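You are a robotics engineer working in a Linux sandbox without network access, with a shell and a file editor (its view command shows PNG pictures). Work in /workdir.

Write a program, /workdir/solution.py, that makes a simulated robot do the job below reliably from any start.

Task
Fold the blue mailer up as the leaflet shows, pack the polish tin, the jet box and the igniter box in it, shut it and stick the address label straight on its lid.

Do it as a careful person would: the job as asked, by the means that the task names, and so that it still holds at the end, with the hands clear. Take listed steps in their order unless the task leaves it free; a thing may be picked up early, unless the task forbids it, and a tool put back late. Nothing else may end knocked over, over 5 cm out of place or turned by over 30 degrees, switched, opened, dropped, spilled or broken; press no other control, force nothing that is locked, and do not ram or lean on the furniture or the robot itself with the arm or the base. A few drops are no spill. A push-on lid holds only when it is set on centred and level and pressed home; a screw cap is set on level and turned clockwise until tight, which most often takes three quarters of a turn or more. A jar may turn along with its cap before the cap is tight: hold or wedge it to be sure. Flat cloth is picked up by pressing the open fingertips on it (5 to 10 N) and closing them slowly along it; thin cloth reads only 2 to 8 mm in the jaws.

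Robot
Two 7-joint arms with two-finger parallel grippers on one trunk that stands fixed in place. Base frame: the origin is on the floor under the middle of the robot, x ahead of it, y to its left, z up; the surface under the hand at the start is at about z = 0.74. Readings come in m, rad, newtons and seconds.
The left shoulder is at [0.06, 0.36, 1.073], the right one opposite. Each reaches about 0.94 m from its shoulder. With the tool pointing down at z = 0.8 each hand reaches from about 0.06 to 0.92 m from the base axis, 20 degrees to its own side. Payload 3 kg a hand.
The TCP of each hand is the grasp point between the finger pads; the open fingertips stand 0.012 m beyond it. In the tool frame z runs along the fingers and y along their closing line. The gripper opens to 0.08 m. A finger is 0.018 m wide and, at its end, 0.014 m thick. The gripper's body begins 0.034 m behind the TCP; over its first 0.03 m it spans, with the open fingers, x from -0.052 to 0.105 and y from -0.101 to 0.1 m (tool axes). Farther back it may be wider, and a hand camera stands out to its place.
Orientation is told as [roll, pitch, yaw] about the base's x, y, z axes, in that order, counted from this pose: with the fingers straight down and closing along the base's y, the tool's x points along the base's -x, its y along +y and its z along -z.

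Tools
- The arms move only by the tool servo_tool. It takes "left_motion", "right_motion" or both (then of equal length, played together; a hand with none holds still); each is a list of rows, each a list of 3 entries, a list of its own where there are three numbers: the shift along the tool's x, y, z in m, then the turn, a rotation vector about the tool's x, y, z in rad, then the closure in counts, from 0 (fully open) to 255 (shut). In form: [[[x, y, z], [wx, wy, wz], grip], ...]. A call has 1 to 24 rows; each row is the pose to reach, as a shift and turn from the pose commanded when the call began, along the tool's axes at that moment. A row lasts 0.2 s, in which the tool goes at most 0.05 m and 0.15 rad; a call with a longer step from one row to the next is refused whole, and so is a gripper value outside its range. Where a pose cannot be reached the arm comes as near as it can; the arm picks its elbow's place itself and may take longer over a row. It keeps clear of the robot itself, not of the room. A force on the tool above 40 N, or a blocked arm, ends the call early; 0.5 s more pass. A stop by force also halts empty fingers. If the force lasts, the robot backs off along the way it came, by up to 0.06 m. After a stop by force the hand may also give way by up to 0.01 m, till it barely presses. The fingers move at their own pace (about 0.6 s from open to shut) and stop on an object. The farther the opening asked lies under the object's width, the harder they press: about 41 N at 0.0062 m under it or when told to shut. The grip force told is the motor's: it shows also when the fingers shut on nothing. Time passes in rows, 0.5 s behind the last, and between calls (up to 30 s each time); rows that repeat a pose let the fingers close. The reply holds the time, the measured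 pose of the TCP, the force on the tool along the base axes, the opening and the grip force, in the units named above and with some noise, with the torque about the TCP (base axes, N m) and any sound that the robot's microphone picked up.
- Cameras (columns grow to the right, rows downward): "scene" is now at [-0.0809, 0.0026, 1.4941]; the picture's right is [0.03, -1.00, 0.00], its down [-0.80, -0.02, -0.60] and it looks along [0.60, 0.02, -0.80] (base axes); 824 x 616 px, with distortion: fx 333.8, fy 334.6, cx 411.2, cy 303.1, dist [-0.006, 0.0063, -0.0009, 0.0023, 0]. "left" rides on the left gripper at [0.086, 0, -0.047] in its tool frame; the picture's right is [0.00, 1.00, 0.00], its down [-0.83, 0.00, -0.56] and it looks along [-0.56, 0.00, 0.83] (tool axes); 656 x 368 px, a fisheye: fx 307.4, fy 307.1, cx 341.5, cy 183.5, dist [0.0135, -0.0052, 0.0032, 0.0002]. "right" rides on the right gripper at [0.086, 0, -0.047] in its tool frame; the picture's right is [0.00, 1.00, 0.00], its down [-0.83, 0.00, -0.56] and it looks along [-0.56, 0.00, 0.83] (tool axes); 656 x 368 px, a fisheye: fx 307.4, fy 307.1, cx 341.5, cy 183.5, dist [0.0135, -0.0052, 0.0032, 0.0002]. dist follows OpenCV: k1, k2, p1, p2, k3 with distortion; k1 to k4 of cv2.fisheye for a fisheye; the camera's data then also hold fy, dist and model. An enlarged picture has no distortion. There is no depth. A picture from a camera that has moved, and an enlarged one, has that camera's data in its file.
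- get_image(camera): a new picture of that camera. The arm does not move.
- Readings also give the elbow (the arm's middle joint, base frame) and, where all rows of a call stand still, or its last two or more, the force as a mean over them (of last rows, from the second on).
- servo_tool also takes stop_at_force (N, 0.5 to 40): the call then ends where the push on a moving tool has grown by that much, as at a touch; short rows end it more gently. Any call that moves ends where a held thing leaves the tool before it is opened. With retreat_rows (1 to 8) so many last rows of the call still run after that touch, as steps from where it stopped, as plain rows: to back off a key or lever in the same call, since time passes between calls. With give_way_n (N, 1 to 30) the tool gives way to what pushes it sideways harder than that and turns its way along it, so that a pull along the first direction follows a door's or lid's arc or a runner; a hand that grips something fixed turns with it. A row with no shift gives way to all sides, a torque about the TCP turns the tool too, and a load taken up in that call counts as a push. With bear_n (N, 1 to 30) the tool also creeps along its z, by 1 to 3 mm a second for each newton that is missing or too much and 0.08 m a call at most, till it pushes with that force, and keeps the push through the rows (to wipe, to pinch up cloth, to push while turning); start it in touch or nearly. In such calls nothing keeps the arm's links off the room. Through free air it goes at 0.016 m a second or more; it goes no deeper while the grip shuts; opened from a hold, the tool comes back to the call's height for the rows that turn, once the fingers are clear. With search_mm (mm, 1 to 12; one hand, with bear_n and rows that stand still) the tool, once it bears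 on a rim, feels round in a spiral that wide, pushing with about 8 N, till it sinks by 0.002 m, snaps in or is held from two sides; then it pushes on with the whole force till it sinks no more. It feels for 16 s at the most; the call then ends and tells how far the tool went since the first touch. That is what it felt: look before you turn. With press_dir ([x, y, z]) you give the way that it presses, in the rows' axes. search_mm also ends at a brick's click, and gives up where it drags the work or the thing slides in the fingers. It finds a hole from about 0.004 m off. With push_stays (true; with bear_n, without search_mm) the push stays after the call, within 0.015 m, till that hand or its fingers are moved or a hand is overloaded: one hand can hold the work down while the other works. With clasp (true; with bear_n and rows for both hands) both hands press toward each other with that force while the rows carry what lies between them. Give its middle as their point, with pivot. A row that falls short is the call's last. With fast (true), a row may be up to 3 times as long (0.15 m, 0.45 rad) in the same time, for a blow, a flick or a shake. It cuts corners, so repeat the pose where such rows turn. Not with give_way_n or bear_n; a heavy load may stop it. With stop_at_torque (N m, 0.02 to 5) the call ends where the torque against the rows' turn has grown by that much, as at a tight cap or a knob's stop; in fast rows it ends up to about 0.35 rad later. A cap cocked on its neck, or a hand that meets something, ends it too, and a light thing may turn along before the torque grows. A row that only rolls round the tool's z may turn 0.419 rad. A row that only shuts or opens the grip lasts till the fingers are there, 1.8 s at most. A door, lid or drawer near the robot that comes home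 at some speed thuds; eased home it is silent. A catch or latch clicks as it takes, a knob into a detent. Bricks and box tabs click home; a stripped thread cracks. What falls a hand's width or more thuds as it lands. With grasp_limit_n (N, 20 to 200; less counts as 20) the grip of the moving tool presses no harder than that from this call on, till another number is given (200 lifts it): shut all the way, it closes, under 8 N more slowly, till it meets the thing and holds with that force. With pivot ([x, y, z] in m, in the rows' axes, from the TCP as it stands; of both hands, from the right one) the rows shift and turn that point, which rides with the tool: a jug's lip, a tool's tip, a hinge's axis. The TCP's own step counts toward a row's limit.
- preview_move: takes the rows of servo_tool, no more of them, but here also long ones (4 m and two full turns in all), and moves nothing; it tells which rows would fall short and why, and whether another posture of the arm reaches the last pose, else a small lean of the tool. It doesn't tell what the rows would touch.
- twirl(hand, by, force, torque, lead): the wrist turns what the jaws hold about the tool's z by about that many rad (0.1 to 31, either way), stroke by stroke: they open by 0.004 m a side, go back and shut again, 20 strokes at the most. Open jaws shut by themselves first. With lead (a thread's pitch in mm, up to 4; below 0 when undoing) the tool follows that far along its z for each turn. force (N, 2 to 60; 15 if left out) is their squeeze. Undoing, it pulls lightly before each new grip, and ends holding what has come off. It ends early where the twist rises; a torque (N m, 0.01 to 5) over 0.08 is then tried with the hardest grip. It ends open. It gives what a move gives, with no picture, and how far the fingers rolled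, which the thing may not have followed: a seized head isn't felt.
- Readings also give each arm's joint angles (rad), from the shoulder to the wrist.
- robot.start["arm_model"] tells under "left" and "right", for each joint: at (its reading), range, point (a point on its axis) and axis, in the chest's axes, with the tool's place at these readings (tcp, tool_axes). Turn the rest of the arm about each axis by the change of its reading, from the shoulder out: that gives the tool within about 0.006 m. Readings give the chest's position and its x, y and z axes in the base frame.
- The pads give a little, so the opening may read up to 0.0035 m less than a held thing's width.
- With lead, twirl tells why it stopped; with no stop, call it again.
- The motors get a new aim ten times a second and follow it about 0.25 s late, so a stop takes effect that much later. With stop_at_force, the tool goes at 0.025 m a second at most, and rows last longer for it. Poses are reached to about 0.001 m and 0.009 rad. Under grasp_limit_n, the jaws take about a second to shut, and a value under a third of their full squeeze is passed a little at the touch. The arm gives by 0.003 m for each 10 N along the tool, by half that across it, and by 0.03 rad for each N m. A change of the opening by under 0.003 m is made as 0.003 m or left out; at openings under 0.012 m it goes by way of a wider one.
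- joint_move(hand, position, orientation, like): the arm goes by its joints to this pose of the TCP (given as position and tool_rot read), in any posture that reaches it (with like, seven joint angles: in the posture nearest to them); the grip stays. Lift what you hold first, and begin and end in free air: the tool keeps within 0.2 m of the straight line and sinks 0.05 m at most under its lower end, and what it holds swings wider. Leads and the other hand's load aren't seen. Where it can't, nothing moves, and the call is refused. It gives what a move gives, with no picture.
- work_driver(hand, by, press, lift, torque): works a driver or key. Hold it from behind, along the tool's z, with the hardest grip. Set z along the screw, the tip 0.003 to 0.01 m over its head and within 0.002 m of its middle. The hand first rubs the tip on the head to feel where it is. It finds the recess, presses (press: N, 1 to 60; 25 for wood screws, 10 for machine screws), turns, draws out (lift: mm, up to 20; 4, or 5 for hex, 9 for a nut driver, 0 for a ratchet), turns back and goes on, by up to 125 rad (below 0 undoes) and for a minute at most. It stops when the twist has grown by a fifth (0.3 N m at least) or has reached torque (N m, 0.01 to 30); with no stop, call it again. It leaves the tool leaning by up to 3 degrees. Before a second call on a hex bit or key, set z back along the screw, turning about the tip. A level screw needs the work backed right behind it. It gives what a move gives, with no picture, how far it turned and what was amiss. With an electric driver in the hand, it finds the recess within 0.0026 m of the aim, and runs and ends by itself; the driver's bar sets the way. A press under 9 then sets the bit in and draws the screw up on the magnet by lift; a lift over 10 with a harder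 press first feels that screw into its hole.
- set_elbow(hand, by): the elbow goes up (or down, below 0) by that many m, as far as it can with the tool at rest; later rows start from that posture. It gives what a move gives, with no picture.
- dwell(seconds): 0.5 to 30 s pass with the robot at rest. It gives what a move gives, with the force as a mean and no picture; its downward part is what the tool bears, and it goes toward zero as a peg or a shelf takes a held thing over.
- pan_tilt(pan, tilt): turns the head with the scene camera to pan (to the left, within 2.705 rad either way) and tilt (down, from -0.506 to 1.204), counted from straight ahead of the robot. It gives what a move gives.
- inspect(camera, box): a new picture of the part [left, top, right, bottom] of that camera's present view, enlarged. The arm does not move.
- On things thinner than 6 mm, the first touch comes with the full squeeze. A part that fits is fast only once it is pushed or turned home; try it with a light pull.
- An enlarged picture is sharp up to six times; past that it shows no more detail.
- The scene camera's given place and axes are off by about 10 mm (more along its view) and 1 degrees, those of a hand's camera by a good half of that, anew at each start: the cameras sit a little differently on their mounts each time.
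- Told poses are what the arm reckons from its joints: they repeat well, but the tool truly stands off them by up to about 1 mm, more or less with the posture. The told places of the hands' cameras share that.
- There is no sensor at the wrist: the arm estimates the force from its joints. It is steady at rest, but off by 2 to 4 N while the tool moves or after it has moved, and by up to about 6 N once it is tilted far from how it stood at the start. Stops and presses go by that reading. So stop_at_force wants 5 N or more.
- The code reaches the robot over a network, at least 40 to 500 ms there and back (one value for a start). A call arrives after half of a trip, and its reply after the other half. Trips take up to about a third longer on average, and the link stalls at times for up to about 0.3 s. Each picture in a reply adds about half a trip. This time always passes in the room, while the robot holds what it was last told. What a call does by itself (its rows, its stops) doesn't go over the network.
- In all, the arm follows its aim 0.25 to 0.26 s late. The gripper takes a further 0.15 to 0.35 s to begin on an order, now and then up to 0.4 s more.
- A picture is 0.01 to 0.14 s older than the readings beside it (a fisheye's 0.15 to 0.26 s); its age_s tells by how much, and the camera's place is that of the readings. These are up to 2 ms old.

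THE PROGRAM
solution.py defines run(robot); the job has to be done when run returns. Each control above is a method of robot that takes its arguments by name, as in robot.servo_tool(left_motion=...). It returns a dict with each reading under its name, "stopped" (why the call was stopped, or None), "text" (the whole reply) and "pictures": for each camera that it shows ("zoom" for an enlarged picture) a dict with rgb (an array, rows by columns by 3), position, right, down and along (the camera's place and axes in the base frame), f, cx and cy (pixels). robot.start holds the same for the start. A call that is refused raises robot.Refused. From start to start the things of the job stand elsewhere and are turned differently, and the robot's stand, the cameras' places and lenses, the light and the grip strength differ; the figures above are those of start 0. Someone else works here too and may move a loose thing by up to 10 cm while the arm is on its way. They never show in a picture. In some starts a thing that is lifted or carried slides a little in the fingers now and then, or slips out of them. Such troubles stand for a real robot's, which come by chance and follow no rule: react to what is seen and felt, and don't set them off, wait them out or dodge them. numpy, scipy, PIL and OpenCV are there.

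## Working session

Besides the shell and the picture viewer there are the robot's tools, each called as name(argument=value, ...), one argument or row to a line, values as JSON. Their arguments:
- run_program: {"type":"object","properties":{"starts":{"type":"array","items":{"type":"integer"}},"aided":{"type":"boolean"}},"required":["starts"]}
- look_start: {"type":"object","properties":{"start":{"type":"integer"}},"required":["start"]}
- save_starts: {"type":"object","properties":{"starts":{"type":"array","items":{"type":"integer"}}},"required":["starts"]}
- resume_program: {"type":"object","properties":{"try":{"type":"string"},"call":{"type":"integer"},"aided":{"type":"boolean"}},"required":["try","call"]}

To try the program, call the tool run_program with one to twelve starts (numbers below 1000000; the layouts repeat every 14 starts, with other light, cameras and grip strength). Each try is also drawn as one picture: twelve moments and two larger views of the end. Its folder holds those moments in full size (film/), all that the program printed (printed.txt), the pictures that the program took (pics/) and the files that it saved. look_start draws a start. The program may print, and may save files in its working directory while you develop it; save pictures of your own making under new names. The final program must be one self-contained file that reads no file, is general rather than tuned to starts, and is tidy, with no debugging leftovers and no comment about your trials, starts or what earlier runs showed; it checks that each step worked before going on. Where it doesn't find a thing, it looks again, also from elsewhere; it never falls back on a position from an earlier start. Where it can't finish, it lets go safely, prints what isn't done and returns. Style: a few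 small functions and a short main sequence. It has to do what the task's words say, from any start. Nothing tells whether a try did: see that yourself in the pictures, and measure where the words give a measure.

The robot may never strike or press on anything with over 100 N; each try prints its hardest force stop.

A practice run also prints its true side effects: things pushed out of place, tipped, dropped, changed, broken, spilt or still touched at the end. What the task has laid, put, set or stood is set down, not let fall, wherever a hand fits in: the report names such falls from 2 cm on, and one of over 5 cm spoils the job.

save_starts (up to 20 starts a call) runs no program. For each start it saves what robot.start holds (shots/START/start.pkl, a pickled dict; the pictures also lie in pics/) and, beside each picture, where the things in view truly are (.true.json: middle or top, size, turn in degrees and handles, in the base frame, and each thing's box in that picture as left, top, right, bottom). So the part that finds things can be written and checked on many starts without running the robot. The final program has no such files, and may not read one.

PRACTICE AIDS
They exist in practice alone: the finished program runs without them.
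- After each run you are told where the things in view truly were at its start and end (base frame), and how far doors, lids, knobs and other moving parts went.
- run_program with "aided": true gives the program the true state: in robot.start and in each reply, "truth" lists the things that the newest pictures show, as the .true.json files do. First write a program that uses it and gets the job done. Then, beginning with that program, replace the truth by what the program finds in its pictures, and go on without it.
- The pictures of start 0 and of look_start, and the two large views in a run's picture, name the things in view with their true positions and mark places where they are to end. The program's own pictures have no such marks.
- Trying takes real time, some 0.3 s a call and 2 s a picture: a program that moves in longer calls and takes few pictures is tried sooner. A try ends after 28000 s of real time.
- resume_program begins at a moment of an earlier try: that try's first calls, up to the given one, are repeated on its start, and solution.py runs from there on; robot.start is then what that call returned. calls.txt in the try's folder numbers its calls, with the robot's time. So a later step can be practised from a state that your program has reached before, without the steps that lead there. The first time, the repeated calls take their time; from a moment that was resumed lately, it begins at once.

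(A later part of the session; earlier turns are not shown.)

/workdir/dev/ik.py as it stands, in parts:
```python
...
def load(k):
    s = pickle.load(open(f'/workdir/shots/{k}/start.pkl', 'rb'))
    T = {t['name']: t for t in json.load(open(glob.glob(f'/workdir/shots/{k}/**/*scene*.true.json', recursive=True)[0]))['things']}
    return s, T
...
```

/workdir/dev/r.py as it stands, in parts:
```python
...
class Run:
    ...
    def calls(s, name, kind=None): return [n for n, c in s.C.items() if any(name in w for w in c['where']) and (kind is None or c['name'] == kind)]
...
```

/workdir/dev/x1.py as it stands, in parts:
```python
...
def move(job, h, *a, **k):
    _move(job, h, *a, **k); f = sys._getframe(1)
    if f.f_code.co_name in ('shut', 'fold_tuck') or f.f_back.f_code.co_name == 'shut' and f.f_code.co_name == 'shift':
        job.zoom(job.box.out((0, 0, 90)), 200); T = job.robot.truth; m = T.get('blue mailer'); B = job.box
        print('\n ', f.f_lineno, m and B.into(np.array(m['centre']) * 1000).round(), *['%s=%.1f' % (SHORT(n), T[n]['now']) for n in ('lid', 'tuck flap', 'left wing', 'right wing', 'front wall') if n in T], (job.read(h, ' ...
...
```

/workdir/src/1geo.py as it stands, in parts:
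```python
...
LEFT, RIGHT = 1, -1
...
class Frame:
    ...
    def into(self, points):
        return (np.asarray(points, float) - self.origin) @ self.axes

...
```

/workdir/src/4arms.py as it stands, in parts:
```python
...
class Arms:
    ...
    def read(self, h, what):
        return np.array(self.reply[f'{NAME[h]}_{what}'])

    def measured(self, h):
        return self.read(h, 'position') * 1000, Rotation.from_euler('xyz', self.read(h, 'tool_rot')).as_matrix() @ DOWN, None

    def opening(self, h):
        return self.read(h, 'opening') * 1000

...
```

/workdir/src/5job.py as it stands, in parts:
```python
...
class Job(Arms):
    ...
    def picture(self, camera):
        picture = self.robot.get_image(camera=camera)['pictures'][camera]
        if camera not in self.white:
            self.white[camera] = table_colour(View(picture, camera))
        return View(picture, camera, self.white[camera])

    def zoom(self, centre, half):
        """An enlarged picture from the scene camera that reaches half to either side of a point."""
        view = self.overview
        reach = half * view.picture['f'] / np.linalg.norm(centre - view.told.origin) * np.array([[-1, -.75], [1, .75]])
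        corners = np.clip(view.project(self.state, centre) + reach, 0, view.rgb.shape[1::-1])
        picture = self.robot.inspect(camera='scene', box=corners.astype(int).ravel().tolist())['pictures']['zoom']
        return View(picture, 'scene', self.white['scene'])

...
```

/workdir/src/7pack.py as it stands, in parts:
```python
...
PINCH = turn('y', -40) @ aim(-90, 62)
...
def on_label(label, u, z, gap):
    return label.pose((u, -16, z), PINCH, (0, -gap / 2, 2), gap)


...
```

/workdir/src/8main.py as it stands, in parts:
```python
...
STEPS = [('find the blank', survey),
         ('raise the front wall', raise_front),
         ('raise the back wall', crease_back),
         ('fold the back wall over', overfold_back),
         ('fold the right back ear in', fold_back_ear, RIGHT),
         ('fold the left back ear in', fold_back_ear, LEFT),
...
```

run_program(
  starts=[25,27,28],
  aided=true,
)

```text
start 25: the program ran to its end; ended at 807 s after 412 calls; force stops 1, the hardest at 428 N; side effects: kit label feed tipped; picture: runs/110_start25/film.png
truly, at the start (base frame, m): blue mailer middle [0.519, -0.056, 0.741], turned -82.0 degrees; polish tin middle [0.514, 0.246, 0.757], turned -136.0 degrees; blue mailer inside top [0.523, -0.056, 0.743], turned -82.0 degrees; jet box middle [0.467, 0.332, 0.757], turned 118.0 degrees; igniter box middle [0.587, 0.278, 0.757], turned -93.0 degrees; address label middle [0.62, -0.429, 0.815], turned -119.0 degrees; blue mailer right wall top middle [0.543, -0.22, 0.741], turned to 0.0 degrees (shut 90.0, open 0.0); blue mailer right outer wall middle [0.538, -0.185, 0.741], turned to 0.0 degrees (shut 90.0, open 0.0); blue mailer right inner wall middle [0.547, -0.253, 0.741], turned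 to 0.0 degrees (shut 90.0, open 0.0); spares board middle [0.595, 0.278, 0.744], turned -89.0 degrees; blue mailer right back ear middle [0.627, -0.164, 0.741], turned to 0.0 degrees (shut 90.0, open 0.0); blue mailer right front ear middle [0.446, -0.191, 0.741], turned to -0.0 degrees (shut 90.0, open 0.0); blue mailer back wall middle [0.611, -0.043, 0.741], turned to -0.0 degrees (shut 90.0, open 0.0); blue mailer right lid wing middle [0.718, -0.139, 0.741], turned to 0.0 degrees (shut 90.0, open 0.0); blue mailer front wall middle [0.427, -0.07, 0.741], turned to 0.0 degrees (shut 90.0, open 0.0); label feeder middle [0.651, -0.446, 0.777], turned -119.0 degrees
truly, at the end (base frame, m): blue mailer middle [0.492, 0.001, 0.741], turned -87.0 degrees; polish tin middle [0.49, 0.042, 0.751], turned -104.0 degrees; blue mailer inside top [0.496, 0.001, 0.743], turned -87.0 degrees; jet box middle [0.495, -0.045, 0.751], turned -176.0 degrees; igniter box middle [0.493, -0.005, 0.751], turned 3.0 degrees; address label middle [0.805, 0.088, 0.74], turned 168.0 degrees; spares board middle [0.595, 0.278, 0.744], turned -89.0 degrees; blue mailer left wall top middle [0.486, 0.096, 0.805], turned to 87.3 degrees (shut 90.0, open 0.0); blue mailer right wall top middle [0.497, -0.094, 0.805], turned to 89.8 degrees (shut 90.0, open 0.0); blue mailer left outer wall middle [0.486, 0.099, 0.773], turned to 89.6 degrees (shut 90.0, open 0.0); blue mailer right outer wall middle [0.497, -0.098, 0.773], turned to 89.6 degrees (shut 90.0, open 0.0); blue mailer left inner wall middle [0.487, 0.092, 0.774], turned to 92.0 degrees (shut 90.0, open 0.0); blue mailer left lid wing middle [0.488, 0.085, 0.779], turned to 97.0 degrees (shut 90.0, open 0.0); blue mailer right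 inner wall middle [0.497, -0.091, 0.774], turned to 89.5 degrees (shut 90.0, open 0.0); blue mailer right lid wing middle [0.497, -0.081, 0.779], turned to 103.1 degrees (shut 90.0, open 0.0)
truly, parts that move: blue mailer right wall top turns from 90 (shut) to 0 (open) degrees: 0 at the start, -1 to 98.6 on the way, 89.8 at the end; blue mailer right outer wall turns from 90 (shut) to 0 (open) degrees: 0 at the start, 0 to 90.4 on the way, 89.6 at the end; blue mailer right inner wall turns from 90 (shut) to 0 (open) degrees: 0 at the start, 0 to 99.4 on the way, 89.5 at the end; blue mailer right back ear turns from 90 (shut) to 0 (open) degrees: 0 at the start, -0.2 to 171.7 on the way, 89.6 at the end; blue mailer right front ear turns from 90 (shut) to 0 (open) degrees: -0 at the start, -35.8 to 170 on the way, 89.5 at the end; blue mailer back wall turns from 90 (shut) to 0 (open) degrees: -0 at the start, -0 to 91.2 on the way, 90.7 at the end; blue mailer right lid wing turns from 90 (shut) to 0 (open) degrees: 0 at the start, 0 to 172 on the way, 103.1 at the end; blue mailer front wall turns from 90 (shut) to 0 (open) degrees: 0 at the start, 0 to 150.7 on the way, 89.3 at the end

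 #0@0 (519 -57 8)  #1@18   FW33; #2@37 (497 -34 1)  FW51 BW26; #3@64   BW63; #4@78   BW44 RBE92; #5@93   BW45 LBE92;
 #6@108   LFE-14 RFE-15 FW86; #7@122   FW85 LFE91; #8@137   FW84 RFE92; #9@151   BW90; #10@181 (490 -0 2) ;   BW90; #11@218
 #12@219  ; #13@242  ; #14@264  ; #15@285 #16@286  ; #17@303  ;
 #18@329 label [ 103. -435.   76.] -32.1 err [0.8 0.7 0.3] 0.3  STOP 338 ['peel_label:1034', 'stick_label:1065'] row 3 (right hand): the force on t
Trouble: stopped in row 3 (right hand): the force on the tool passed its limit at 428 N (the readings are from after the stop); the commanded pose is now the measured one
  SHORT 339 ['let_off:405', 'let_go:1104'] right at [ 158. -563.  504.] for [ 153. -526.  457.] [-0.34  0.28 -0.11  2.14  2.73  1.92 -0.24] stops so far: 1, the hardest at 428 N
    every row is in reach
  ;Trouble: the label is not where it seemed to be
  ;Trouble: the label is not where it seemed to be
  ;Trouble: the label is not where it seemed to be
  ;Trouble: the label is not where it seemed to be
Not done: stick the label on

start 27: the program ran to its end; ended at 796 s after 393 calls; force stops 0; side effects: none; picture: runs/110_start27/film.png
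truly, at the start (base frame, m): blue mailer middle [0.572, 0.024, 0.741], turned -91.0 degrees; polish tin middle [0.691, 0.408, 0.757], turned -75.0 degrees; blue mailer inside top [0.576, 0.024, 0.743], turned -91.0 degrees; jet box middle [0.549, 0.408, 0.757], turned -84.0 degrees; igniter box middle [0.613, 0.388, 0.757], turned -79.0 degrees; address label middle [0.66, -0.385, 0.815], turned -76.0 degrees; blue mailer right wall top middle [0.569, -0.141, 0.741], turned to 0.0 degrees (shut 90.0, open 0.0); blue mailer right inner wall middle [0.569, -0.175, 0.741], turned to 0.0 degrees (shut 90.0, open 0.0); blue mailer right outer wall middle [0.57, -0.106, 0.741], turned to 0.0 degrees (shut 90.0, open 0.0); blue mailer right back ear middle [0.662, -0.1, 0.741], turned to 0.0 degrees (shut 90.0, open 0.0); blue mailer right front ear middle [0.478, -0.096, 0.741], turned to -0.0 degrees (shut 90.0, open 0.0); blue mailer right lid wing middle [0.756, -0.09, 0.741], turned to 0.0 degrees (shut 90.0, open 0.0); blue mailer back wall middle [0.666, 0.022, 0.741], turned to -0.0 degrees (shut 90.0, open 0.0); label feeder middle [0.695, -0.377, 0.777], turned -76.0 degrees; blue mailer front wall middle [0.48, 0.026, 0.741], turned to 0.0 degrees (shut 90.0, open 0.0); blue mailer lid middle [0.757, 0.021, 0.741], turned to -0.0 degrees (shut 90.0, open 0.0)
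truly, at the end (base frame, m): blue mailer middle [0.508, 0.001, 0.741], turned -90.0 degrees; polish tin middle [0.504, 0.042, 0.751], turned -47.0 degrees; blue mailer inside top [0.512, 0.001, 0.743], turned -90.0 degrees; jet box middle [0.501, -0.046, 0.751], turned -1.0 degrees; igniter box middle [0.507, -0.004, 0.751], turned 0.0 degrees; address label middle [0.512, -0.018, 0.804], turned -90.0 degrees; spares board middle [0.621, 0.39, 0.744], turned -75.0 degrees; label feeder middle [0.695, -0.377, 0.777], turned -76.0 degrees; blue mailer left wall top middle [0.508, 0.097, 0.805], turned to 88.2 degrees (shut 90.0, open 0.0); blue mailer right wall top middle [0.508, -0.094, 0.805], turned to 88.6 degrees (shut 90.0, open 0.0); blue mailer left front ear middle [0.474, 0.097, 0.772], turned to 89.5 degrees (shut 90.0, open 0.0); blue mailer left outer wall middle [0.508, 0.1, 0.773], turned to 89.6 degrees (shut 90.0, open 0.0); blue mailer right front ear middle [0.473, -0.094, 0.772], turned to 89.5 degrees (shut 90.0, open 0.0); blue mailer right outer wall middle [0.508, -0.097, 0.773], turned to 89.6 degrees (shut 90.0, open 0.0); blue mailer left inner wall middle [0.508, 0.093, 0.774], turned to 91.2 degrees (shut 90.0, open 0.0); blue mailer left lid wing middle [0.509, 0.086, 0.779], turned to 96.1 degrees (shut 90.0, open 0.0)
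truly, parts that move: blue mailer right wall top turns from 90 (shut) to 0 (open) degrees: 0 at the start, -0.9 to 99 on the way, 88.6 at the end; blue mailer right inner wall turns from 90 (shut) to 0 (open) degrees: 0 at the start, 0 to 103.4 on the way, 90.7 at the end; blue mailer right outer wall turns from 90 (shut) to 0 (open) degrees: 0 at the start, 0 to 90.2 on the way, 89.6 at the end; blue mailer right back ear turns from 90 (shut) to 0 (open) degrees: 0 at the start, 0 to 171.9 on the way, 89.6 at the end; blue mailer right front ear turns from 90 (shut) to 0 (open) degrees: -0 at the start, -28.5 to 170.4 on the way, 89.5 at the end; blue mailer right lid wing turns from 90 (shut) to 0 (open) degrees: 0 at the start, 0 to 172 on the way, 103.2 at the end; blue mailer back wall turns from 90 (shut) to 0 (open) degrees: -0 at the start, -0 to 91.2 on the way, 90.7 at the end; blue mailer front wall turns from 90 (shut) to 0 (open) degrees: 0 at the start, 0 to 148.7 on the way, 89.4 at the end

 #0@0 (573 24 -1)  #1@18   FW33; #2@37 (513 -3 1)  FW51 BW26; #3@63   BW62; #4@77   BW44 RBE95; #5@92   BW45 LBE92;
 #6@107   LFE-11 RFE-11 FW85; #7@121   FW85 LFE92; #8@136   FW85 RFE92; #9@150   BW90; #10@179   BW90; #11@202 (502 2 0) ;
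 #12@215  ; #13@238  STOP 246 ['pick:900', 'pack:910'] row 6 (left hand): the force on th
Trouble: the jet box is not in the jaws
  ;  ; #14@279  ; #15@300 #16@301  ; #17@318  ;
 #18@345 label [ 153. -386.   77.] 14.6 err [ 0.1 -0.1  1.8] 0.4  ; label [  3. -20.  68.] 0.1 err [-0.3 -0.4  3.8] -0.1The mailer is folded, packed, shut and labelled.

start 28: the program ran to its end; ended at 793 s after 392 calls; force stops 0; side effects: none; picture: runs/110_start28/film.png
truly, at the start (base frame, m): blue mailer middle [0.424, 0.027, 0.741], turned -85.0 degrees; polish tin middle [0.383, 0.353, 0.757], turned -48.0 degrees; blue mailer inside top [0.428, 0.027, 0.743], turned -85.0 degrees; jet box middle [0.42, 0.428, 0.757], turned 4.0 degrees; igniter box middle [0.484, 0.386, 0.757], turned -91.0 degrees; address label middle [0.516, -0.351, 0.815], turned -70.0 degrees; blue mailer tuck flap middle [0.696, 0.048, 0.741], turned to -0.0 degrees (shut 90.0, open 0.0); blue mailer right lid wing middle [0.618, -0.069, 0.741], turned to 0.0 degrees (shut 90.0, open 0.0); blue mailer lid middle [0.608, 0.041, 0.741], turned to -0.0 degrees (shut 90.0, open 0.0); spares board middle [0.492, 0.386, 0.744], turned -87.0 degrees; mailer leaflet middle [0.928, 0.047, 0.873], turned -94.0 degrees; blue mailer right back ear middle [0.526, -0.088, 0.741], turned to 0.0 degrees (shut 90.0, open 0.0); blue mailer back wall middle [0.517, 0.034, 0.741], turned to -0.0 degrees (shut 90.0, open 0.0); blue mailer left lid wing middle [0.6, 0.151, 0.741], turned to 0.0 degrees (shut 90.0, open 0.0); blue mailer left inner wall middle [0.408, 0.225, 0.741], turned to 0.0 degrees (shut 90.0, open 0.0); blue mailer left wall top middle [0.411, 0.191, 0.741], turned to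 0.0 degrees (shut 90.0, open 0.0)
truly, at the end (base frame, m): blue mailer middle [0.499, 0.001, 0.741], turned -88.0 degrees; polish tin middle [0.496, 0.042, 0.751], turned -16.0 degrees; blue mailer inside top [0.503, 0.002, 0.743], turned -88.0 degrees; jet box middle [0.499, -0.047, 0.751], turned 1.0 degrees; igniter box middle [0.499, -0.005, 0.751], turned 2.0 degrees; address label middle [0.504, -0.019, 0.804], turned -89.0 degrees; label feeder middle [0.55, -0.339, 0.777], turned -70.0 degrees; spares board middle [0.492, 0.386, 0.744], turned -87.0 degrees; blue mailer left wall top middle [0.495, 0.097, 0.805], turned to 88.2 degrees (shut 90.0, open 0.0); blue mailer right wall top middle [0.502, -0.094, 0.805], turned to 89.8 degrees (shut 90.0, open 0.0); blue mailer left outer wall middle [0.495, 0.1, 0.773], turned to 89.6 degrees (shut 90.0, open 0.0); blue mailer left front ear middle [0.461, 0.095, 0.772], turned to 89.5 degrees (shut 90.0, open 0.0); blue mailer right front ear middle [0.468, -0.095, 0.772], turned to 89.5 degrees (shut 90.0, open 0.0); blue mailer right outer wall middle [0.502, -0.097, 0.773], turned to 89.6 degrees (shut 90.0, open 0.0); blue mailer left inner wall middle [0.496, 0.093, 0.774], turned to 91.1 degrees (shut 90.0, open 0.0); blue mailer left lid wing middle [0.497, 0.085, 0.779], turned to 97.6 degrees (shut 90.0, open 0.0)
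truly, parts that move: blue mailer tuck flap turns from 90 (shut) to 0 (open) degrees: -0 at the start, -0.8 to 109.5 on the way, 88.1 at the end; blue mailer right lid wing turns from 90 (shut) to 0 (open) degrees: 0 at the start, 0 to 172 on the way, 103.1 at the end; blue mailer lid turns from 90 (shut) to 0 (open) degrees: -0 at the start, -0.9 to 91.5 on the way, 91.5 at the end; blue mailer right back ear turns from 90 (shut) to 0 (open) degrees: 0 at the start, -0.4 to 172 on the way, 89.6 at the end; blue mailer back wall turns from 90 (shut) to 0 (open) degrees: -0 at the start, -0 to 91.2 on the way, 90.7 at the end; blue mailer left lid wing turns from 90 (shut) to 0 (open) degrees: 0 at the start, 0 to 172 on the way, 97.6 at the end; blue mailer left inner wall turns from 90 (shut) to 0 (open) degrees: 0 at the start, 0 to 109.7 on the way, 91.1 at the end; blue mailer left wall top turns from 90 (shut) to 0 (open) degrees: 0 at the start, -0.5 to 97.9 on the way, 88.2 at the end

 #0@0 (425 27 5)  #1@18   FW34; #2@37 (497 22 3)  FW51 BW27; #3@63   BW66; #4@77   BW47 RBE94; #5@92   BW48 LBE92;
 #6@107   LFE-17 RFE-17 FW87; #7@121   FW86 LFE92; #8@137   FW86 RFE92; #9@152   BW89; #10@182 (478 8 -4) ;   BW91; #11@218 (494 1 2) ;
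 #12@231  ; #13@254  ; #14@276  ; #15@297 #16@298  ; #17@316  ;
 #18@345 label [   5. -353.   77.] 17.8 err [0.6 0.  1.2] -0.2  ; label [  3. -19.  67.] -0.8 err [-0.3  1.7  2.8] 0.1The mailer is folded, packed, shut and labelled.
```

```bash
cd /workdir; python3 - <<'E'
exec(open('/workdir/dev/r.py').read())
R=Run('110_start25')
for n in range(329,341):
    c=R.C[n]
    if 'right_position' in c: print(n,c['where'][0],round(c['t'],1),np.round(np.array(c['right_position'])*1000),np.round(c['right_tool_rot'],2),np.round(c['right_joint angles'],2),np.round(c['right_elbow'],2),len(c['rows'].get('right_motion',[])),c['more'])
R=Run('110_start27')
for n in R.calls('peel_label','servo_tool'):
    c=R.C[n]
    if 'right_position' in c: print(n,c['where'][0],round(c['t'],1),np.round(np.array(c['right_position'])*1000),np.round(c['right_tool_rot'],2),np.round(c['right_joint angles'],2),np.round(c['right_elbow'],2),len(c['rows'].get('right_motion',[])),c['more'])
E
cat dev/dry2.py; cat dev/ik.py
```

```text
332 measure_label:1013 691.4 [ 622. -430.  943.] [0.   0.18 0.35] [ 0.05  0.29 -0.16  2.   -0.04  1.01 -0.44] [ 0.23 -0.36  1.35] 7 []
334 peel_label:1030 696.5 [ 559. -415.  840.] [ 1.06  0.74 -1.19] [-0.3   0.39 -0.09  2.45  1.9   1.12 -0.44] [ 0.24 -0.42  1.33] 20 []
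335 peel_label:1031 698.0 [ 575. -424.  821.] [ 1.06  0.74 -1.19] [-0.3   0.48 -0.09  2.38  1.9   1.13 -0.44] [ 0.26 -0.43  1.32] 4 []
336 peel_label:1032 700.8 [ 588. -431.  847.] [ 1.06  0.74 -1.19] [-0.3   0.42 -0.09  2.36  1.87  1.1  -0.37] [ 0.25 -0.43  1.33] 10 []
337 peel_label:1033 703.1 [ 578. -426.  839.] [ 1.07  0.74 -1.18] [-0.3   0.43 -0.09  2.39  1.88  1.12 -0.42] [ 0.25 -0.43  1.33] 8 []
338 peel_label:1034 704.5 [ 676. -516. 1192.] [ 2.52  0.49 -0.52] [-0.32  0.3  -0.14  2.2   2.55  1.92 -0.27] [ 0.22 -0.42  1.35] 13 ['heard: thud', 'stopped in row 3 (right hand): the force on the tool passed its limit at 428 N (the readings are from after the stop); the commanded pose is now the measured one']
339 let_off:405 705.4 [ 683. -552. 1243.] [ 2.68  0.43 -0.55] [-0.34  0.28 -0.11  2.14  2.73  1.92 -0.24] [ 0.21 -0.42  1.35] 1 []
348 measure_label:1013 712.2 [ 660. -388.  944.] [0.   0.17 0.34] [ 0.04  0.38 -0.08  1.86 -0.03  1.06 -0.36] [ 0.26 -0.36  1.34] 8 []
350 peel_label:1030 716.8 [ 606. -417.  841.] [ 1.07  0.74 -0.44] [-0.42  0.68  0.    1.91  1.09  1.43 -0.23] [ 0.3  -0.47  1.27] 17 []
351 peel_label:1031 718.4 [ 624. -412.  822.] [ 1.06  0.74 -0.44] [-0.41  0.75  0.01  1.83  1.1   1.42 -0.22] [ 0.31 -0.47  1.25] 4 []
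352 peel_label:1032 721.2 [ 638. -409.  848.] [ 1.06  0.74 -0.44] [-0.41  0.71  0.02  1.82  1.1   1.43 -0.18] [ 0.31 -0.46  1.26] 10 []
353 peel_label:1033 723.6 [ 627. -412.  839.] [ 1.07  0.74 -0.44] [-0.42  0.72  0.02  1.84  1.1   1.43 -0.21] [ 0.31 -0.47  1.26] 8 []
354 peel_label:1034 727.0 [ 642. -408.  926.] [ 1.06  0.74 -0.44] [-0.41  0.56  0.02  1.86  1.09  1.48 -0.07] [ 0.28 -0.45  1.3 ] 13 []
"""Kinematic dry run of src/*: python3 dev/dry2.py [layouts] ; vision is real on the start picture where possible."""
import sys, io, os, contextlib, inspect as insp
sys.path.insert(0, '/workdir/dev')
exec(open('/workdir/dev/chk.py').read())
from multiprocessing import Pool
SRC = ''.join(open(f).read() for f in sorted(glob.glob('/workdir/src/*.py')))
KIDS = {'FW': ['LFE', 'RFE'], 'BW': ['LBE', 'RBE', 'lid'], 'lid': ['TF', 'LLW', 'RLW'], 'LOW': ['LWT'], 'LWT': ['LIW'], 'ROW': ['RWT'], 'RWT': ['RIW']}
ABBR = lambda n: {'lid': 'lid', 'left wall': 'LOW', 'right wall': 'ROW', 'left wing': 'LLW', 'right wing': 'RLW'}.get(n) or ''.join(w[0] for w in n.split()).upper()
MOVING = {'raise_front': ['FW'], 'crease_back': ['FW', 'base', 'LOW', 'ROW'], 'overfold_back': ['BW'], 'fold_back_ear': ['BW'], 'overfold_front': ['FW'], 'fold_front_ear': ['FW'], 'raise_lid': ['BW'], 'lift_side': ['hOW', 'lid'], 'roll_wall': ['hOW', 'hFE'], 'drop_flap': ['TF'], 'dab_label': ['lid'],
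          'fold_side': ['hOW'], 'squeeze_wing': ['hLW'], 'free_wing': ['lid'], 'shut': ['lid'], 'pack': ['polish tin', 'jet box', 'igniter box'], 'stick_label': ['address label'], 'slide': ['base', 'FW', 'BW', 'LOW', 'ROW']}
class Fake:
    Refused = RuntimeError
    def __init__(s, k, env):
        s.k, s.env = k, env; st, T = load(k); s.T = T; s.start = st; s.M, s.arms, _ = layout(k)
        s.q = {h: s.arms[h].q0.copy() for h in NAME}; s.cmd = {h: Rig(s).goal[h] for h in NAME}; s.gap = {h: 80 for h in NAME}; s.bad = {}; s.done = dict(s.cmd); s.rows = 0; s.calls = 0; s.props = {}
        for n in ('polish tin', 'jet box', 'igniter box', 'address label'):
            t = T[n]; c = np.array(t['centre']) * 1000; X = turn('z', t['yaw']); a, b = np.array(t['size'][:2]) * 500
            s.props[n] = (geo.ring(27, (-8.5, 8.5)) if 'tin' in n else geo.box((-a, a), (-b, b), (-.3, .3) if 'label' in n else (-8.5, 8.5))) @ X.T + c
        s.props['feeder'] = geo.box((-60, 60), (-24, 94), (-75, 0)) @ X.T + c
        t = T.get('mailer leaflet') or dict(centre=list(s.M.origin / 1000 + [.48, 0, 0]), yaw=-90); c = np.array([*t['centre'][:2], .74]) * 1000; X = turn('z', t['yaw'])
        s.props['leaflet'] = np.vstack([geo.box((-210, 210), (-96, 96), (0,)), geo.box((-210, 210), (38,), (265,))]) @ X.T + c
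        t = T.get('spares board') or dict(centre=np.array(T['igniter box']['centre']) + [.008, 0, 0], yaw=T['igniter box']['yaw']); c = np.array([*t['centre'][:2], .74]) * 1000
        s.props['board'] = geo.box((-65, 65), (-125, 125), (0, 9)) @ turn('z', t['yaw']).T + c
    def reply(s):
        r = dict(s.start, text='head pan click', stopped=None)
        for h, n in NAME.items():
            p, R = s.cmd[h]; r[n + '_position'] = list(p / 1000); r[n + '_tool_rot'] = list(Rot.from_matrix(R @ DOWN).as_euler('xyz')); r[n + '_opening'] = s.gap[h] / 1000; r[n + '_joint angles'] = list(s.q[h])
        r['pictures'] = dict(s.start['pictures'], zoom=s.start['pictures']['scene']); return r
    def flag(s, kind, value, note=''):
        if (s.where, kind) not in s.bad or value < s.bad[s.where, kind][0]: s.bad[s.where, kind] = (value, note)
    def servo_tool(s, left_motion=None, right_motion=None, **o):
        F = [f for f in insp.stack(0) if f.filename == 'sol' and f.function not in ('send', 'play', 'move', 'shift', 'jaws', 'run', 'attempt')]
        s.where = '>'.join(f'{f.function}:{f.lineno}' for f in F[::-1][:3]); job = s.job; B = job.box
        hide = [n.replace('h', NAME[f.frame.f_locals.get('h', 1)][0].upper(), 1) if n[0] == 'h' else n for f in F for n in MOVING.get(f.function, [])]
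        for n in hide: hide += KIDS.get(n, [])
        S = {n: v for n, v in geo.solids({ABBR(k): v for k, v in job.state.items() if k in s.env['MAILER'].panels}).items() if n not in hide}
        S.update({n: B.into(v) for n, v in s.props.items() if n not in hide and n not in s.gone})
        rows = {h: m for h, m in ((LEFT, left_motion), (RIGHT, right_motion)) if m}; base = dict(s.cmd); n = len(next(iter(rows.values()))); s.calls += 1; s.rows += n
        assert n <= 24; json.dumps(rows); json.dumps(o)
        for i in range(n):
            moved = False
            for h, m in rows.items():
                p0, R0 = base[h]; s.cmd[h] = p, R = p0 + R0 @ m[i][0] * 1000, R0 @ Rot.from_rotvec(m[i][1]).as_matrix(); s.gap[h] = 80 * (1 - m[i][2] / 255); assert 0 <= m[i][2] <= 255, s.where
                if np.linalg.norm(p - s.done[h][0]) + 300 * np.linalg.norm(R - s.done[h][1]) > (14 if i < n - 1 else 1):
                    s.q[h], e, mg = s.arms[h].ik(p / 1000, R, s.q[h], 12); s.done[h] = p, R; moved = True
                    if e > 1e-3: s.flag(NAME[h][0] + ' UNREACH', -round(e * 1000), f'j{mg.argmin() + 1}')
                    elif mg.min() < .25: s.flag(NAME[h][0] + ' joint', round(mg.min(), 2), f'j{mg.argmin() + 1}')
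            if not moved: continue
            C = {h: caps(s.arms[h], s.q[h]) for h in NAME}
            d = min((round(seg(*a[:2], *b[:2]) - a[2] - b[2]), n1 + '/' + n2) for n1, a in C[LEFT].items() for n2, b in C[RIGHT].items())
            if d[0] < 22: s.flag('arms', d[0], d[1])
            H = {h: geo.place(geo.hand_parts(s.gap[h]), B.into(s.cmd[h][0]), B.axes.T @ s.cmd[h][1]) for h in NAME}
            if d[0] < 70:
                for dd, a, b in geo.clear(H[LEFT], H[RIGHT], 8):
                    if b != 'table': s.flag('hands', round(dd), a + '/' + b)
            for h in rows:
                if s.cmd[h][0][2] < 1100:
                    for dd, a, b in geo.clear(H[h], S, 3):
                        if a[:3] != 'pad' or dd < -4.5 or b in s.props: s.flag(f'{NAME[h][0]} {a}/{b}', round(dd))
        return s.reply()
    def joint_move(s, hand, like, **o):
        h = LEFT if hand == 'left' else RIGHT; s.q[h] = s.arms[h].ik(s.cmd[h][0] / 1000, s.cmd[h][1], np.array(like, float), 30)[0]; return s.reply()
    def __getattr__(s, name): return lambda **o: s.reply()
def one(k):
    E = {}; exec(compile(SRC, 'sol', 'exec'), E); f = Fake(k, E); f.gone = []; T = f.T; J = E['Job']; job = f.job = J(f); places = []
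    true = lambda n, dz=0, dy=0: job.placed(*(np.array(T[n]['centre']) * 1000 + [0, 0, dz]), T[n]['yaw'] + dy)
    job.overview = v = job.picture('scene'); st, _ = E['search'](E['MAILER'], v, dict(x=500, y=0, z=740, yaw=0), 400, range(-21, 22, 3))
    M = f.M; st = dict(x=M.origin[0], y=M.origin[1], z=740, yaw=M.yaw)
    cal = E['fit'](E['MAILER'], [v], st, {k: 10 if k[1] < 3 else 1 for k in E['MOUNTS']}, (20, 12, 8, 6, 4, 3, 2)); job.state = dict(cal)
    pts = E['clutter'](job, v); pts = pts[(pts[:, 0] < M.origin[0] + 450)]
    def survey(job):
        job.park()
        for h in NAME:
            [E['view_from_above'](job, h, (70, h * v), yaw, height) for v, yaw, height in eval(re.search(r'height in (\(.*\))\]', SRC)[1])]; job.park(h)
        job.clutter = E['clutter'](job, None)
    E['STEPS'][0] = ('survey', survey); E['clutter'] = lambda job, view: np.vstack([f.props[n][f.props[n][:, 2] < 742][[0, 1, 3, 2, 0]][i:i + 2].T.dot([np.linspace(0, 1, 90), np.linspace(1, 0, 90)]).T for n in ('feeder', 'board', 'leaflet') for i in range(4)] + [[(M.origin[0] - 155, y, 740) for y in range(-500, 500, 2)]])
    E['spot'] = lambda job, name, view, near=None: (true('address label', 0, 90) if name == 'label' else true(name, 8.5) if name not in f.gone else job.placed(*job.box.origin))
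    E['search'] = lambda shape, view, state, *a: (true('address label', 0, 90) if shape is E['LABEL'] else state, 1); E['fit'] = lambda shape, views, state, *a: state; E['support'] = lambda *a: 1
    J.look = lambda job, hinges={}, d=None: (job.park(), job.state.update(hinges)); J.holds = lambda *a: True; J.zoom = lambda *a: v; J.picture = lambda *a: v
    pick, clearest = E['pick'], E['clearest']; E['pick'] = lambda job, h, name: (pick(job, h, name), f.gone.append(name)); E['clearest'] = lambda *a: (places.append(clearest(*a)), places[-1])[1]
    E['require'] = lambda *a: None
    for text, step, *args in E['STEPS']:
        step(job, *args)
    return f.bad, f.calls, f.rows, [M.origin[:2].round().tolist() + [M.yaw]] + [[round(v) for v in p.values()] for p in places]
if __name__ == '__main__':
    ks = [int(a) for a in sys.argv[1:]] or list(range(14))
    with Pool(2) as P: res = P.map(one, ks)
    agg = {}
    for k, (bad, c, r, places) in zip(ks, res):
        print(k, *places)
        for key, (v, note) in bad.items(): agg.setdefault(key, []).append((v, k, note))
    for (where, kind), L in agg.items():
        L.sort(); print(where, kind, L[0][0], L[0][2], 'in', ','.join(str(k) for _, k, _ in L) if len(L) < len(ks) else 'all')
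    print('calls, rows', res[0][1:3])
import numpy as np, pickle, json, glob
from scipy.spatial.transform import Rotation as Rot
def load(k):
    s = pickle.load(open(f'/workdir/shots/{k}/start.pkl', 'rb'))
    T = {t['name']: t for t in json.load(open(glob.glob(f'/workdir/shots/{k}/**/*scene*.true.json', recursive=True)[0]))['things']}
    return s, T
def rod(a, t):
    K = np.array([[0, -a[2], a[1]], [a[2], 0, -a[0]], [-a[1], a[0], 0]]); return np.eye(3) + np.sin(t) * K + (1 - np.cos(t)) * K @ K
class Arm:
    def __init__(s, start, h):
        m = start['arm_model'][h]; c = np.array(start['chest position'])
        s.q0 = np.array(m['at']); s.lim = np.array(m['range']); s.P = np.array(m['point']) + c; s.A = np.array(m['axis']); s.A /= np.linalg.norm(s.A, axis=1)[:, None]
        s.tcp = np.array(m['tcp']) + c; s.R = Rot.from_matrix(np.array(m['tool_axes']).T).as_matrix()
    def fk(s, q):
        R = np.eye(3); t = np.zeros(3); P = []; A = []
        for i in range(7):
            P.append(R @ s.P[i] + t); A.append(R @ s.A[i]); Ri = rod(s.A[i], q[i] - s.q0[i]); t = R @ (s.P[i] - Ri @ s.P[i]) + t; R = R @ Ri
        return R @ s.tcp + t, R @ s.R, np.array(P), np.array(A)
    def ik(s, p, R, q, n=60):
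        q = q.copy(); mid = s.lim.mean(1); half = np.diff(s.lim)[:, 0] / 2
        for it in range(n):
            x, Q, P, A = s.fk(q); e = np.r_[p - x, .3 * Rot.from_matrix(R @ Q.T).as_rotvec()]
            if np.linalg.norm(e) < 1e-4 and it > 3: break
            J = np.vstack([np.cross(A, x - P).T, .3 * A.T]); Ji = J.T @ np.linalg.inv(J @ J.T + 1e-4 * np.eye(6))
            g = -.15 * ((q - mid) / half) ** 5; g[2] -= .02 * q[2]
            d = Ji @ e + (np.eye(7) - np.linalg.pinv(J) @ J) @ g; q = np.clip(q + d * min(1, .25 / (abs(d).max() + 1e-9)), s.lim[:, 0], s.lim[:, 1])
        return q, np.linalg.norm(e), (half - abs(q - mid))
```

View /workdir/runs/110_start25/film.png

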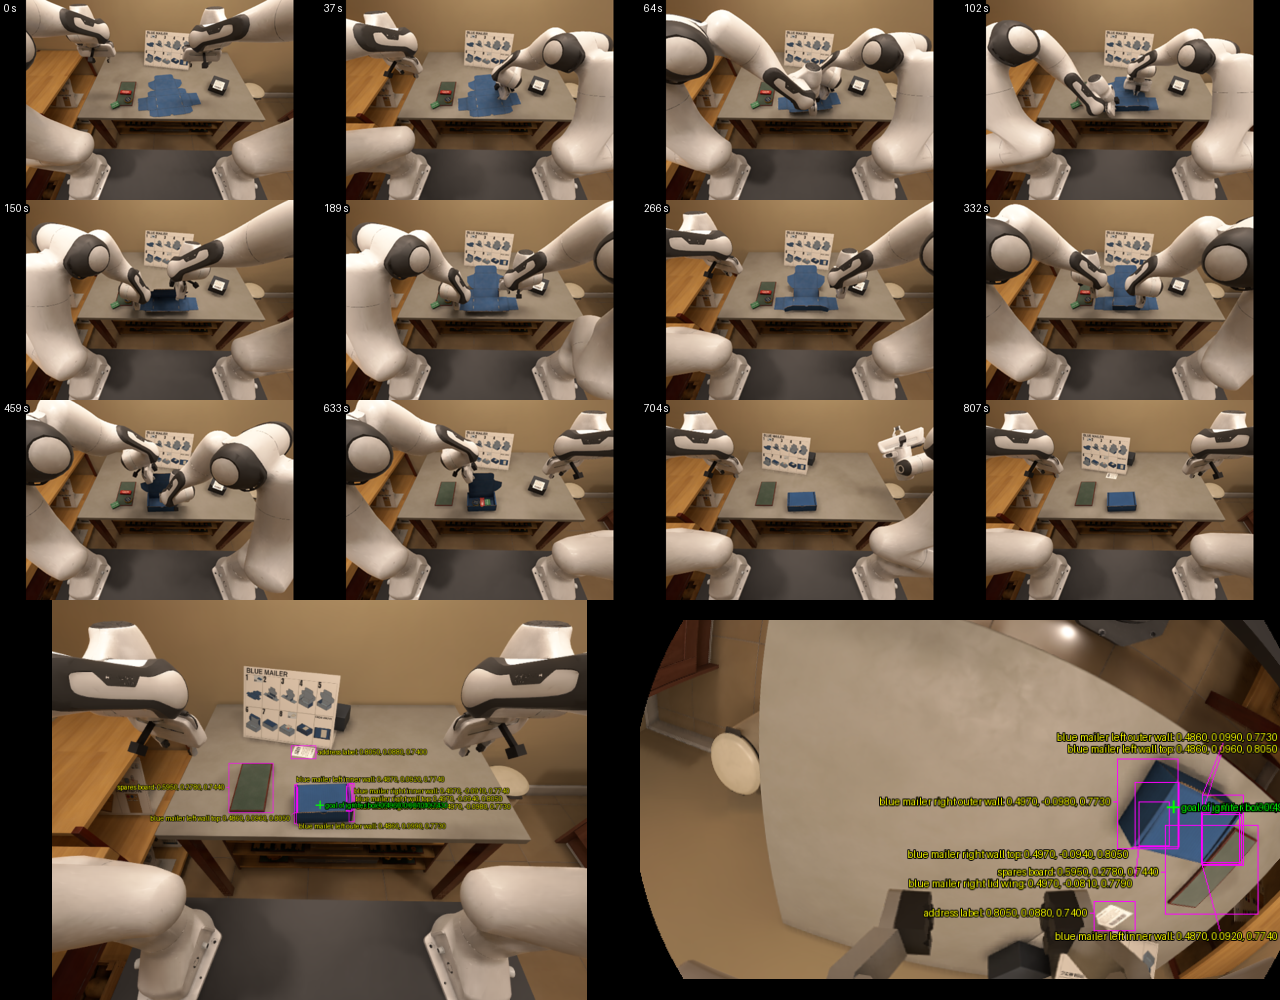

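```bash
cd /workdir; cat > dev/x3.py <<'E'
def only(job, h=RIGHT):
    p, R, _ = job.goal[h]
    axes = R @ PINCH.T
    label = Frame(np.zeros(3), axes); q = on_label(label, -38, 22, 0)[0]; label = Frame(p - q, axes)
    def pr(tag):
        job.zoom(label.origin, 110); job.picture('right'); T = job.robot.truth
        print('\n ', tag, 'o%.1f' % job.opening(h), label.into(job.measured(h)[0]).round(1), (job.read(h, 'force') @ axes).round(), [(n[:7], label.into(np.array(t['centre']) * 1000).round(1)) for n, t in T.items() if 'label' in n], end='')
    pr('start')
    for u, z in ((-35.5, 28), (-33, 33.5), (-30.5, 39), (-28, 45), (-25, 57)):
        job.move(h, on_label(label, u, z, 0), step=8); pr((u, z))
STEPS[18] = ('l', only)
E
./build resume=110_start25:18 call=337 extra=dev/x3.py
```

```text
resume 110_start25 call 337
```

resume_program(
  try="110_start25",
  call=337,
  aided=true,
)

```text
start 25: the program ran to its end; ended at 712 s after 17 calls; force stops 0; side effects: kit label is still touched; picture: runs/111_start25/film.png
truly, at the start (base frame, m): blue mailer middle [0.519, -0.056, 0.741], turned -82.0 degrees; polish tin middle [0.514, 0.246, 0.757], turned -136.0 degrees; blue mailer inside top [0.523, -0.056, 0.743], turned -82.0 degrees; jet box middle [0.467, 0.332, 0.757], turned 118.0 degrees; igniter box middle [0.587, 0.278, 0.757], turned -93.0 degrees; address label middle [0.62, -0.429, 0.815], turned -119.0 degrees; blue mailer right wall top middle [0.543, -0.22, 0.741], turned to 0.0 degrees (shut 90.0, open 0.0); blue mailer right outer wall middle [0.538, -0.185, 0.741], turned to 0.0 degrees (shut 90.0, open 0.0); blue mailer right inner wall middle [0.547, -0.253, 0.741], turned to 0.0 degrees (shut 90.0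, open 0.0); spares board middle [0.595, 0.278, 0.744], turned -89.0 degrees; blue mailer right back ear middle [0.627, -0.164, 0.741], turned to 0.0 degrees (shut 90.0, open 0.0); blue mailer right front ear middle [0.446, -0.191, 0.741], turned to -0.0 degrees (shut 90.0, open 0.0); blue mailer back wall middle [0.611, -0.043, 0.741], turned to -0.0 degrees (shut 90.0, open 0.0); blue mailer right lid wing middle [0.718, -0.139, 0.741], turned to 0.0 degrees (shut 90.0, open 0.0); blue mailer front wall middle [0.427, -0.07, 0.741], turned to 0.0 degrees (shut 90.0, open 0.0); label feeder middle [0.651, -0.446, 0.777], turned -119.0 degrees
truly, at the end (base frame, m): blue mailer middle [0.492, 0.001, 0.741], turned -87.0 degrees; polish tin middle [0.49, 0.042, 0.751], turned -104.0 degrees; blue mailer inside top [0.496, 0.001, 0.743], turned -87.0 degrees; jet box middle [0.495, -0.045, 0.751], turned -176.0 degrees; igniter box middle [0.493, -0.005, 0.751], turned 3.0 degrees; address label middle [0.631, -0.434, 0.844], turned -120.0 degrees; label feeder middle [0.651, -0.446, 0.777], turned -119.0 degrees; blue mailer right wall top middle [0.497, -0.094, 0.805], turned to 89.8 degrees (shut 90.0, open 0.0); blue mailer right back ear middle [0.531, -0.092, 0.771], turned to 89.6 degrees (shut 90.0, open 0.0); blue mailer right outer wall middle [0.497, -0.098, 0.773], turned to 89.6 degrees (shut 90.0, open 0.0); spares board middle [0.595, 0.278, 0.744], turned -89.0 degrees; blue mailer right inner wall middle [0.497, -0.091, 0.774], turned to 89.5 degrees (shut 90.0, open 0.0); blue mailer right front ear middle [0.463, -0.096, 0.772], turned to 89.5 degrees (shut 90.0, open 0.0); blue mailer right lid wing middle [0.497, -0.081, 0.779], turned to 103.1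 degrees (shut 90.0, open 0.0); blue mailer left wall top middle [0.486, 0.096, 0.805], turned to 87.3 degrees (shut 90.0, open 0.0); blue mailer left outer wall middle [0.486, 0.099, 0.773], turned to 89.6 degrees (shut 90.0, open 0.0)
truly, parts that move: blue mailer right wall top turns from 90 (shut) to 0 (open) degrees: 0 at the start, -1 to 98.6 on the way, 89.8 at the end; blue mailer right outer wall turns from 90 (shut) to 0 (open) degrees: 0 at the start, 0 to 90.4 on the way, 89.6 at the end; blue mailer right inner wall turns from 90 (shut) to 0 (open) degrees: 0 at the start, 0 to 99.4 on the way, 89.5 at the end; blue mailer right back ear turns from 90 (shut) to 0 (open) degrees: 0 at the start, -0.2 to 171.7 on the way, 89.6 at the end; blue mailer right front ear turns from 90 (shut) to 0 (open) degrees: -0 at the start, -35.8 to 170 on the way, 89.5 at the end; blue mailer back wall turns from 90 (shut) to 0 (open) degrees: -0 at the start, -0 to 91.2 on the way, 90.7 at the end; blue mailer right lid wing turns from 90 (shut) to 0 (open) degrees: 0 at the start, 0 to 172 on the way, 103.1 at the end; blue mailer front wall turns from 90 (shut) to 0 (open) degrees: 0 at the start, 0 to 150.7 on the way, 89.3 at the end

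 #18@337
  start o0.4 [-38.6 -17.8  22.7] [ 0. -0.  7.] [('address', array([-6.5,  0.4, 22.2])), ('label f', array([ 34.9,  -1.1, -39.9]))]
  (-35.5, 28) o0.2 [-36.4 -17.7  26.8] [ 0. -1.  3.] [('address', array([ 5.1, -0.1, 12.2])), ('label f', array([ 34.9,  -1.1, -39.9]))]
  (-33, 33.5) o0.2 [-34.4 -17.5  32.4] [-1. -2.  2.] [('address', array([ 7.4, -0. , 15.2])), ('label f', array([ 34.9,  -1.1, -39.9]))]
  (-30.5, 39) o0.4 [-31.3 -17.7  37.5] [-1. -2.  2.] [('address', array([ 9.6,  0.1, 17.2])), ('label f', array([ 34.9,  -1.1, -39.9]))]
  (-28, 45) o0.4 [-28.5 -17.4  43.7] [-2. -2.  2.] [('address', array([11.9,  0.1, 21.1])), ('label f', array([ 34.9,  -1.1, -39.9]))]
  (-25, 57) o0.2 [-25.7 -17.5  55.6] [-1. -1.  2.] [('address', array([11.9,  0.2, 27.1])), ('label f', array([ 34.9,  -1.1, -39.9]))]The mailer is folded, packed, shut and labelled.
```

```bash
cd /workdir; ls runs/111_start25/pics | grep png | head -20; python3 - <<'E'
import cv2,glob,numpy as np
f=sorted(glob.glob('/workdir/runs/111_start25/pics/*.png'))
z=[x for x in f if 'zoom' in x][-6:]; r=[x for x in f if 'right' in x][-6:]
rs=lambda x:cv2.resize(cv2.imread(x),(600,446) if 'zoom' in x else (600,337))
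cv2.imwrite('/workdir/a.png',np.vstack([np.hstack([rs(z[i]) for i in (0,1,4)]),np.hstack([rs(r[i]) for i in (0,1,4)])]))
E
python3 - <<'E'
exec(open('/workdir/dev/r.py').read())
for d in sorted(glob.glob('/workdir/runs/09[0289]*')+glob.glob('/workdir/runs/110*')):
    L=pickle.load(open(d+'/log.pkl','rb')); C=[c for c in L['calls'] if c['name']=='servo_tool' and c['where'][0].startswith('peel_label')][:5]
    if C: print(d[-11:],*['%s o%.1f'%(np.round(c['right_force']),c['right_opening']*1000) for c in C[1:]])
E
```

```text
388_zoom.png
389_right.png
392_zoom.png
393_right.png
395_zoom.png
396_right.png
398_zoom.png
399_right.png
401_zoom.png
402_right.png
404_zoom.png
405_right.png
099_start21 [1. 0. 0.] o30.0 [ 1.  0. -1.] o30.0 [5. 1. 3.] o0.4 [ 1. -1. -1.] o0.4
099_start24 [2. 0. 0.] o30.0 [ 2. -1.  0.] o30.0 [5. 2. 3.] o0.4 [ 2.  0. -1.] o0.4
110_start25 [-1.  0.  1.] o30.2 [-2.  0.  3.] o30.2 [ 0. -0.  8.] o0.4 [ 3. -8. 12.] o0.0
110_start27 [1. 1. 1.] o30.0 [-0.  1.  2.] o30.0 [2. 1. 6.] o0.3 [0. 1. 1.] o0.3
110_start28 [ 4. -0. -2.] o30.4 [ 3.  0. -2.] o30.4 [5. 0. 3.] o0.4 [ 4. -1. -2.] o0.4
```

View /workdir/a.png

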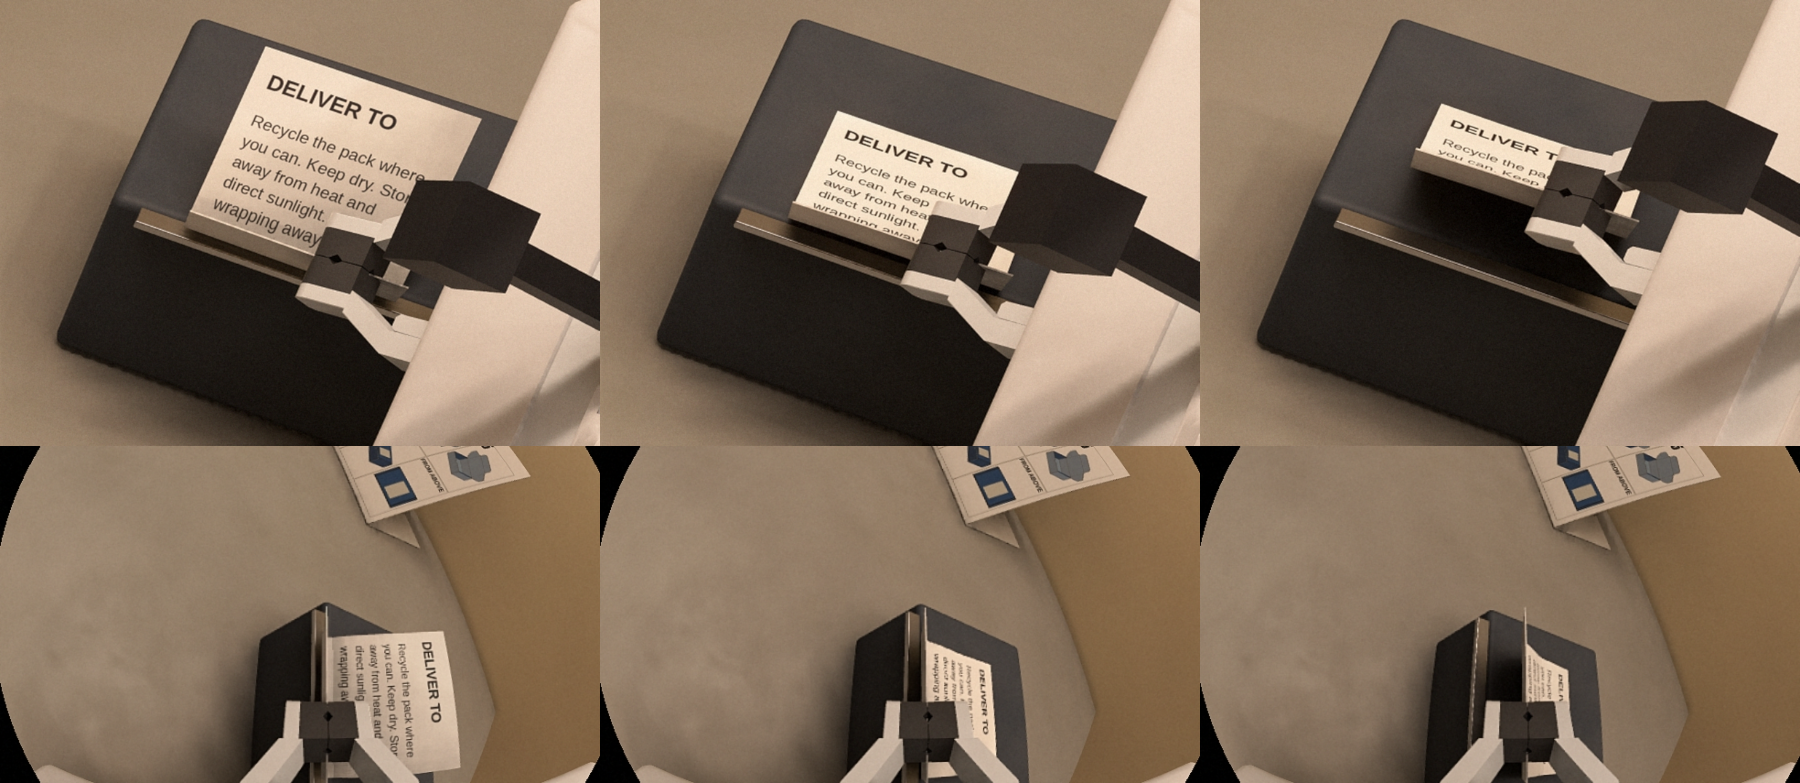

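```bash
cd /workdir; cat > dev/x3.py <<'E'
def only(job, h=RIGHT):
    p, R, _ = job.goal[h]
    axes = R @ PINCH.T
    label = Frame(np.zeros(3), axes); q = on_label(label, -52, -4, 30)[0]; label = Frame(p - q, axes)
    at = lambda u, z, gap: on_label(label, u, z, gap)
    def pr(tag):
        job.zoom(label.origin, 90); job.picture('right'); T = job.robot.truth
        print('\n ', tag, 'o%.1f' % job.opening(h), [label.into(np.array(t['centre']) * 1000).round(1) for n, t in T.items() if 'address' in n], end='')
    pr('under')
    job.move(h, at(-45, 0, 30), at(-43, 10, 30), step=4); pr('10')
    job.move(h, at(-38, 22, 30), step=4); pr('22')
    job.move(h, *[at(-38, 22, gap) for gap in (24, 18, 12, 12, 12)]); pr('g12')
    job.move(h, *[at(-38, 22, gap) for gap in (6, 0, 0, 0, 0)]); pr('g0'); pr('g0'); pr('g0')
STEPS[18] = ('l', only)
E
./build resume=110_start25:18 call=335 extra=dev/x3.py
```

```text
resume 110_start25 call 335
```

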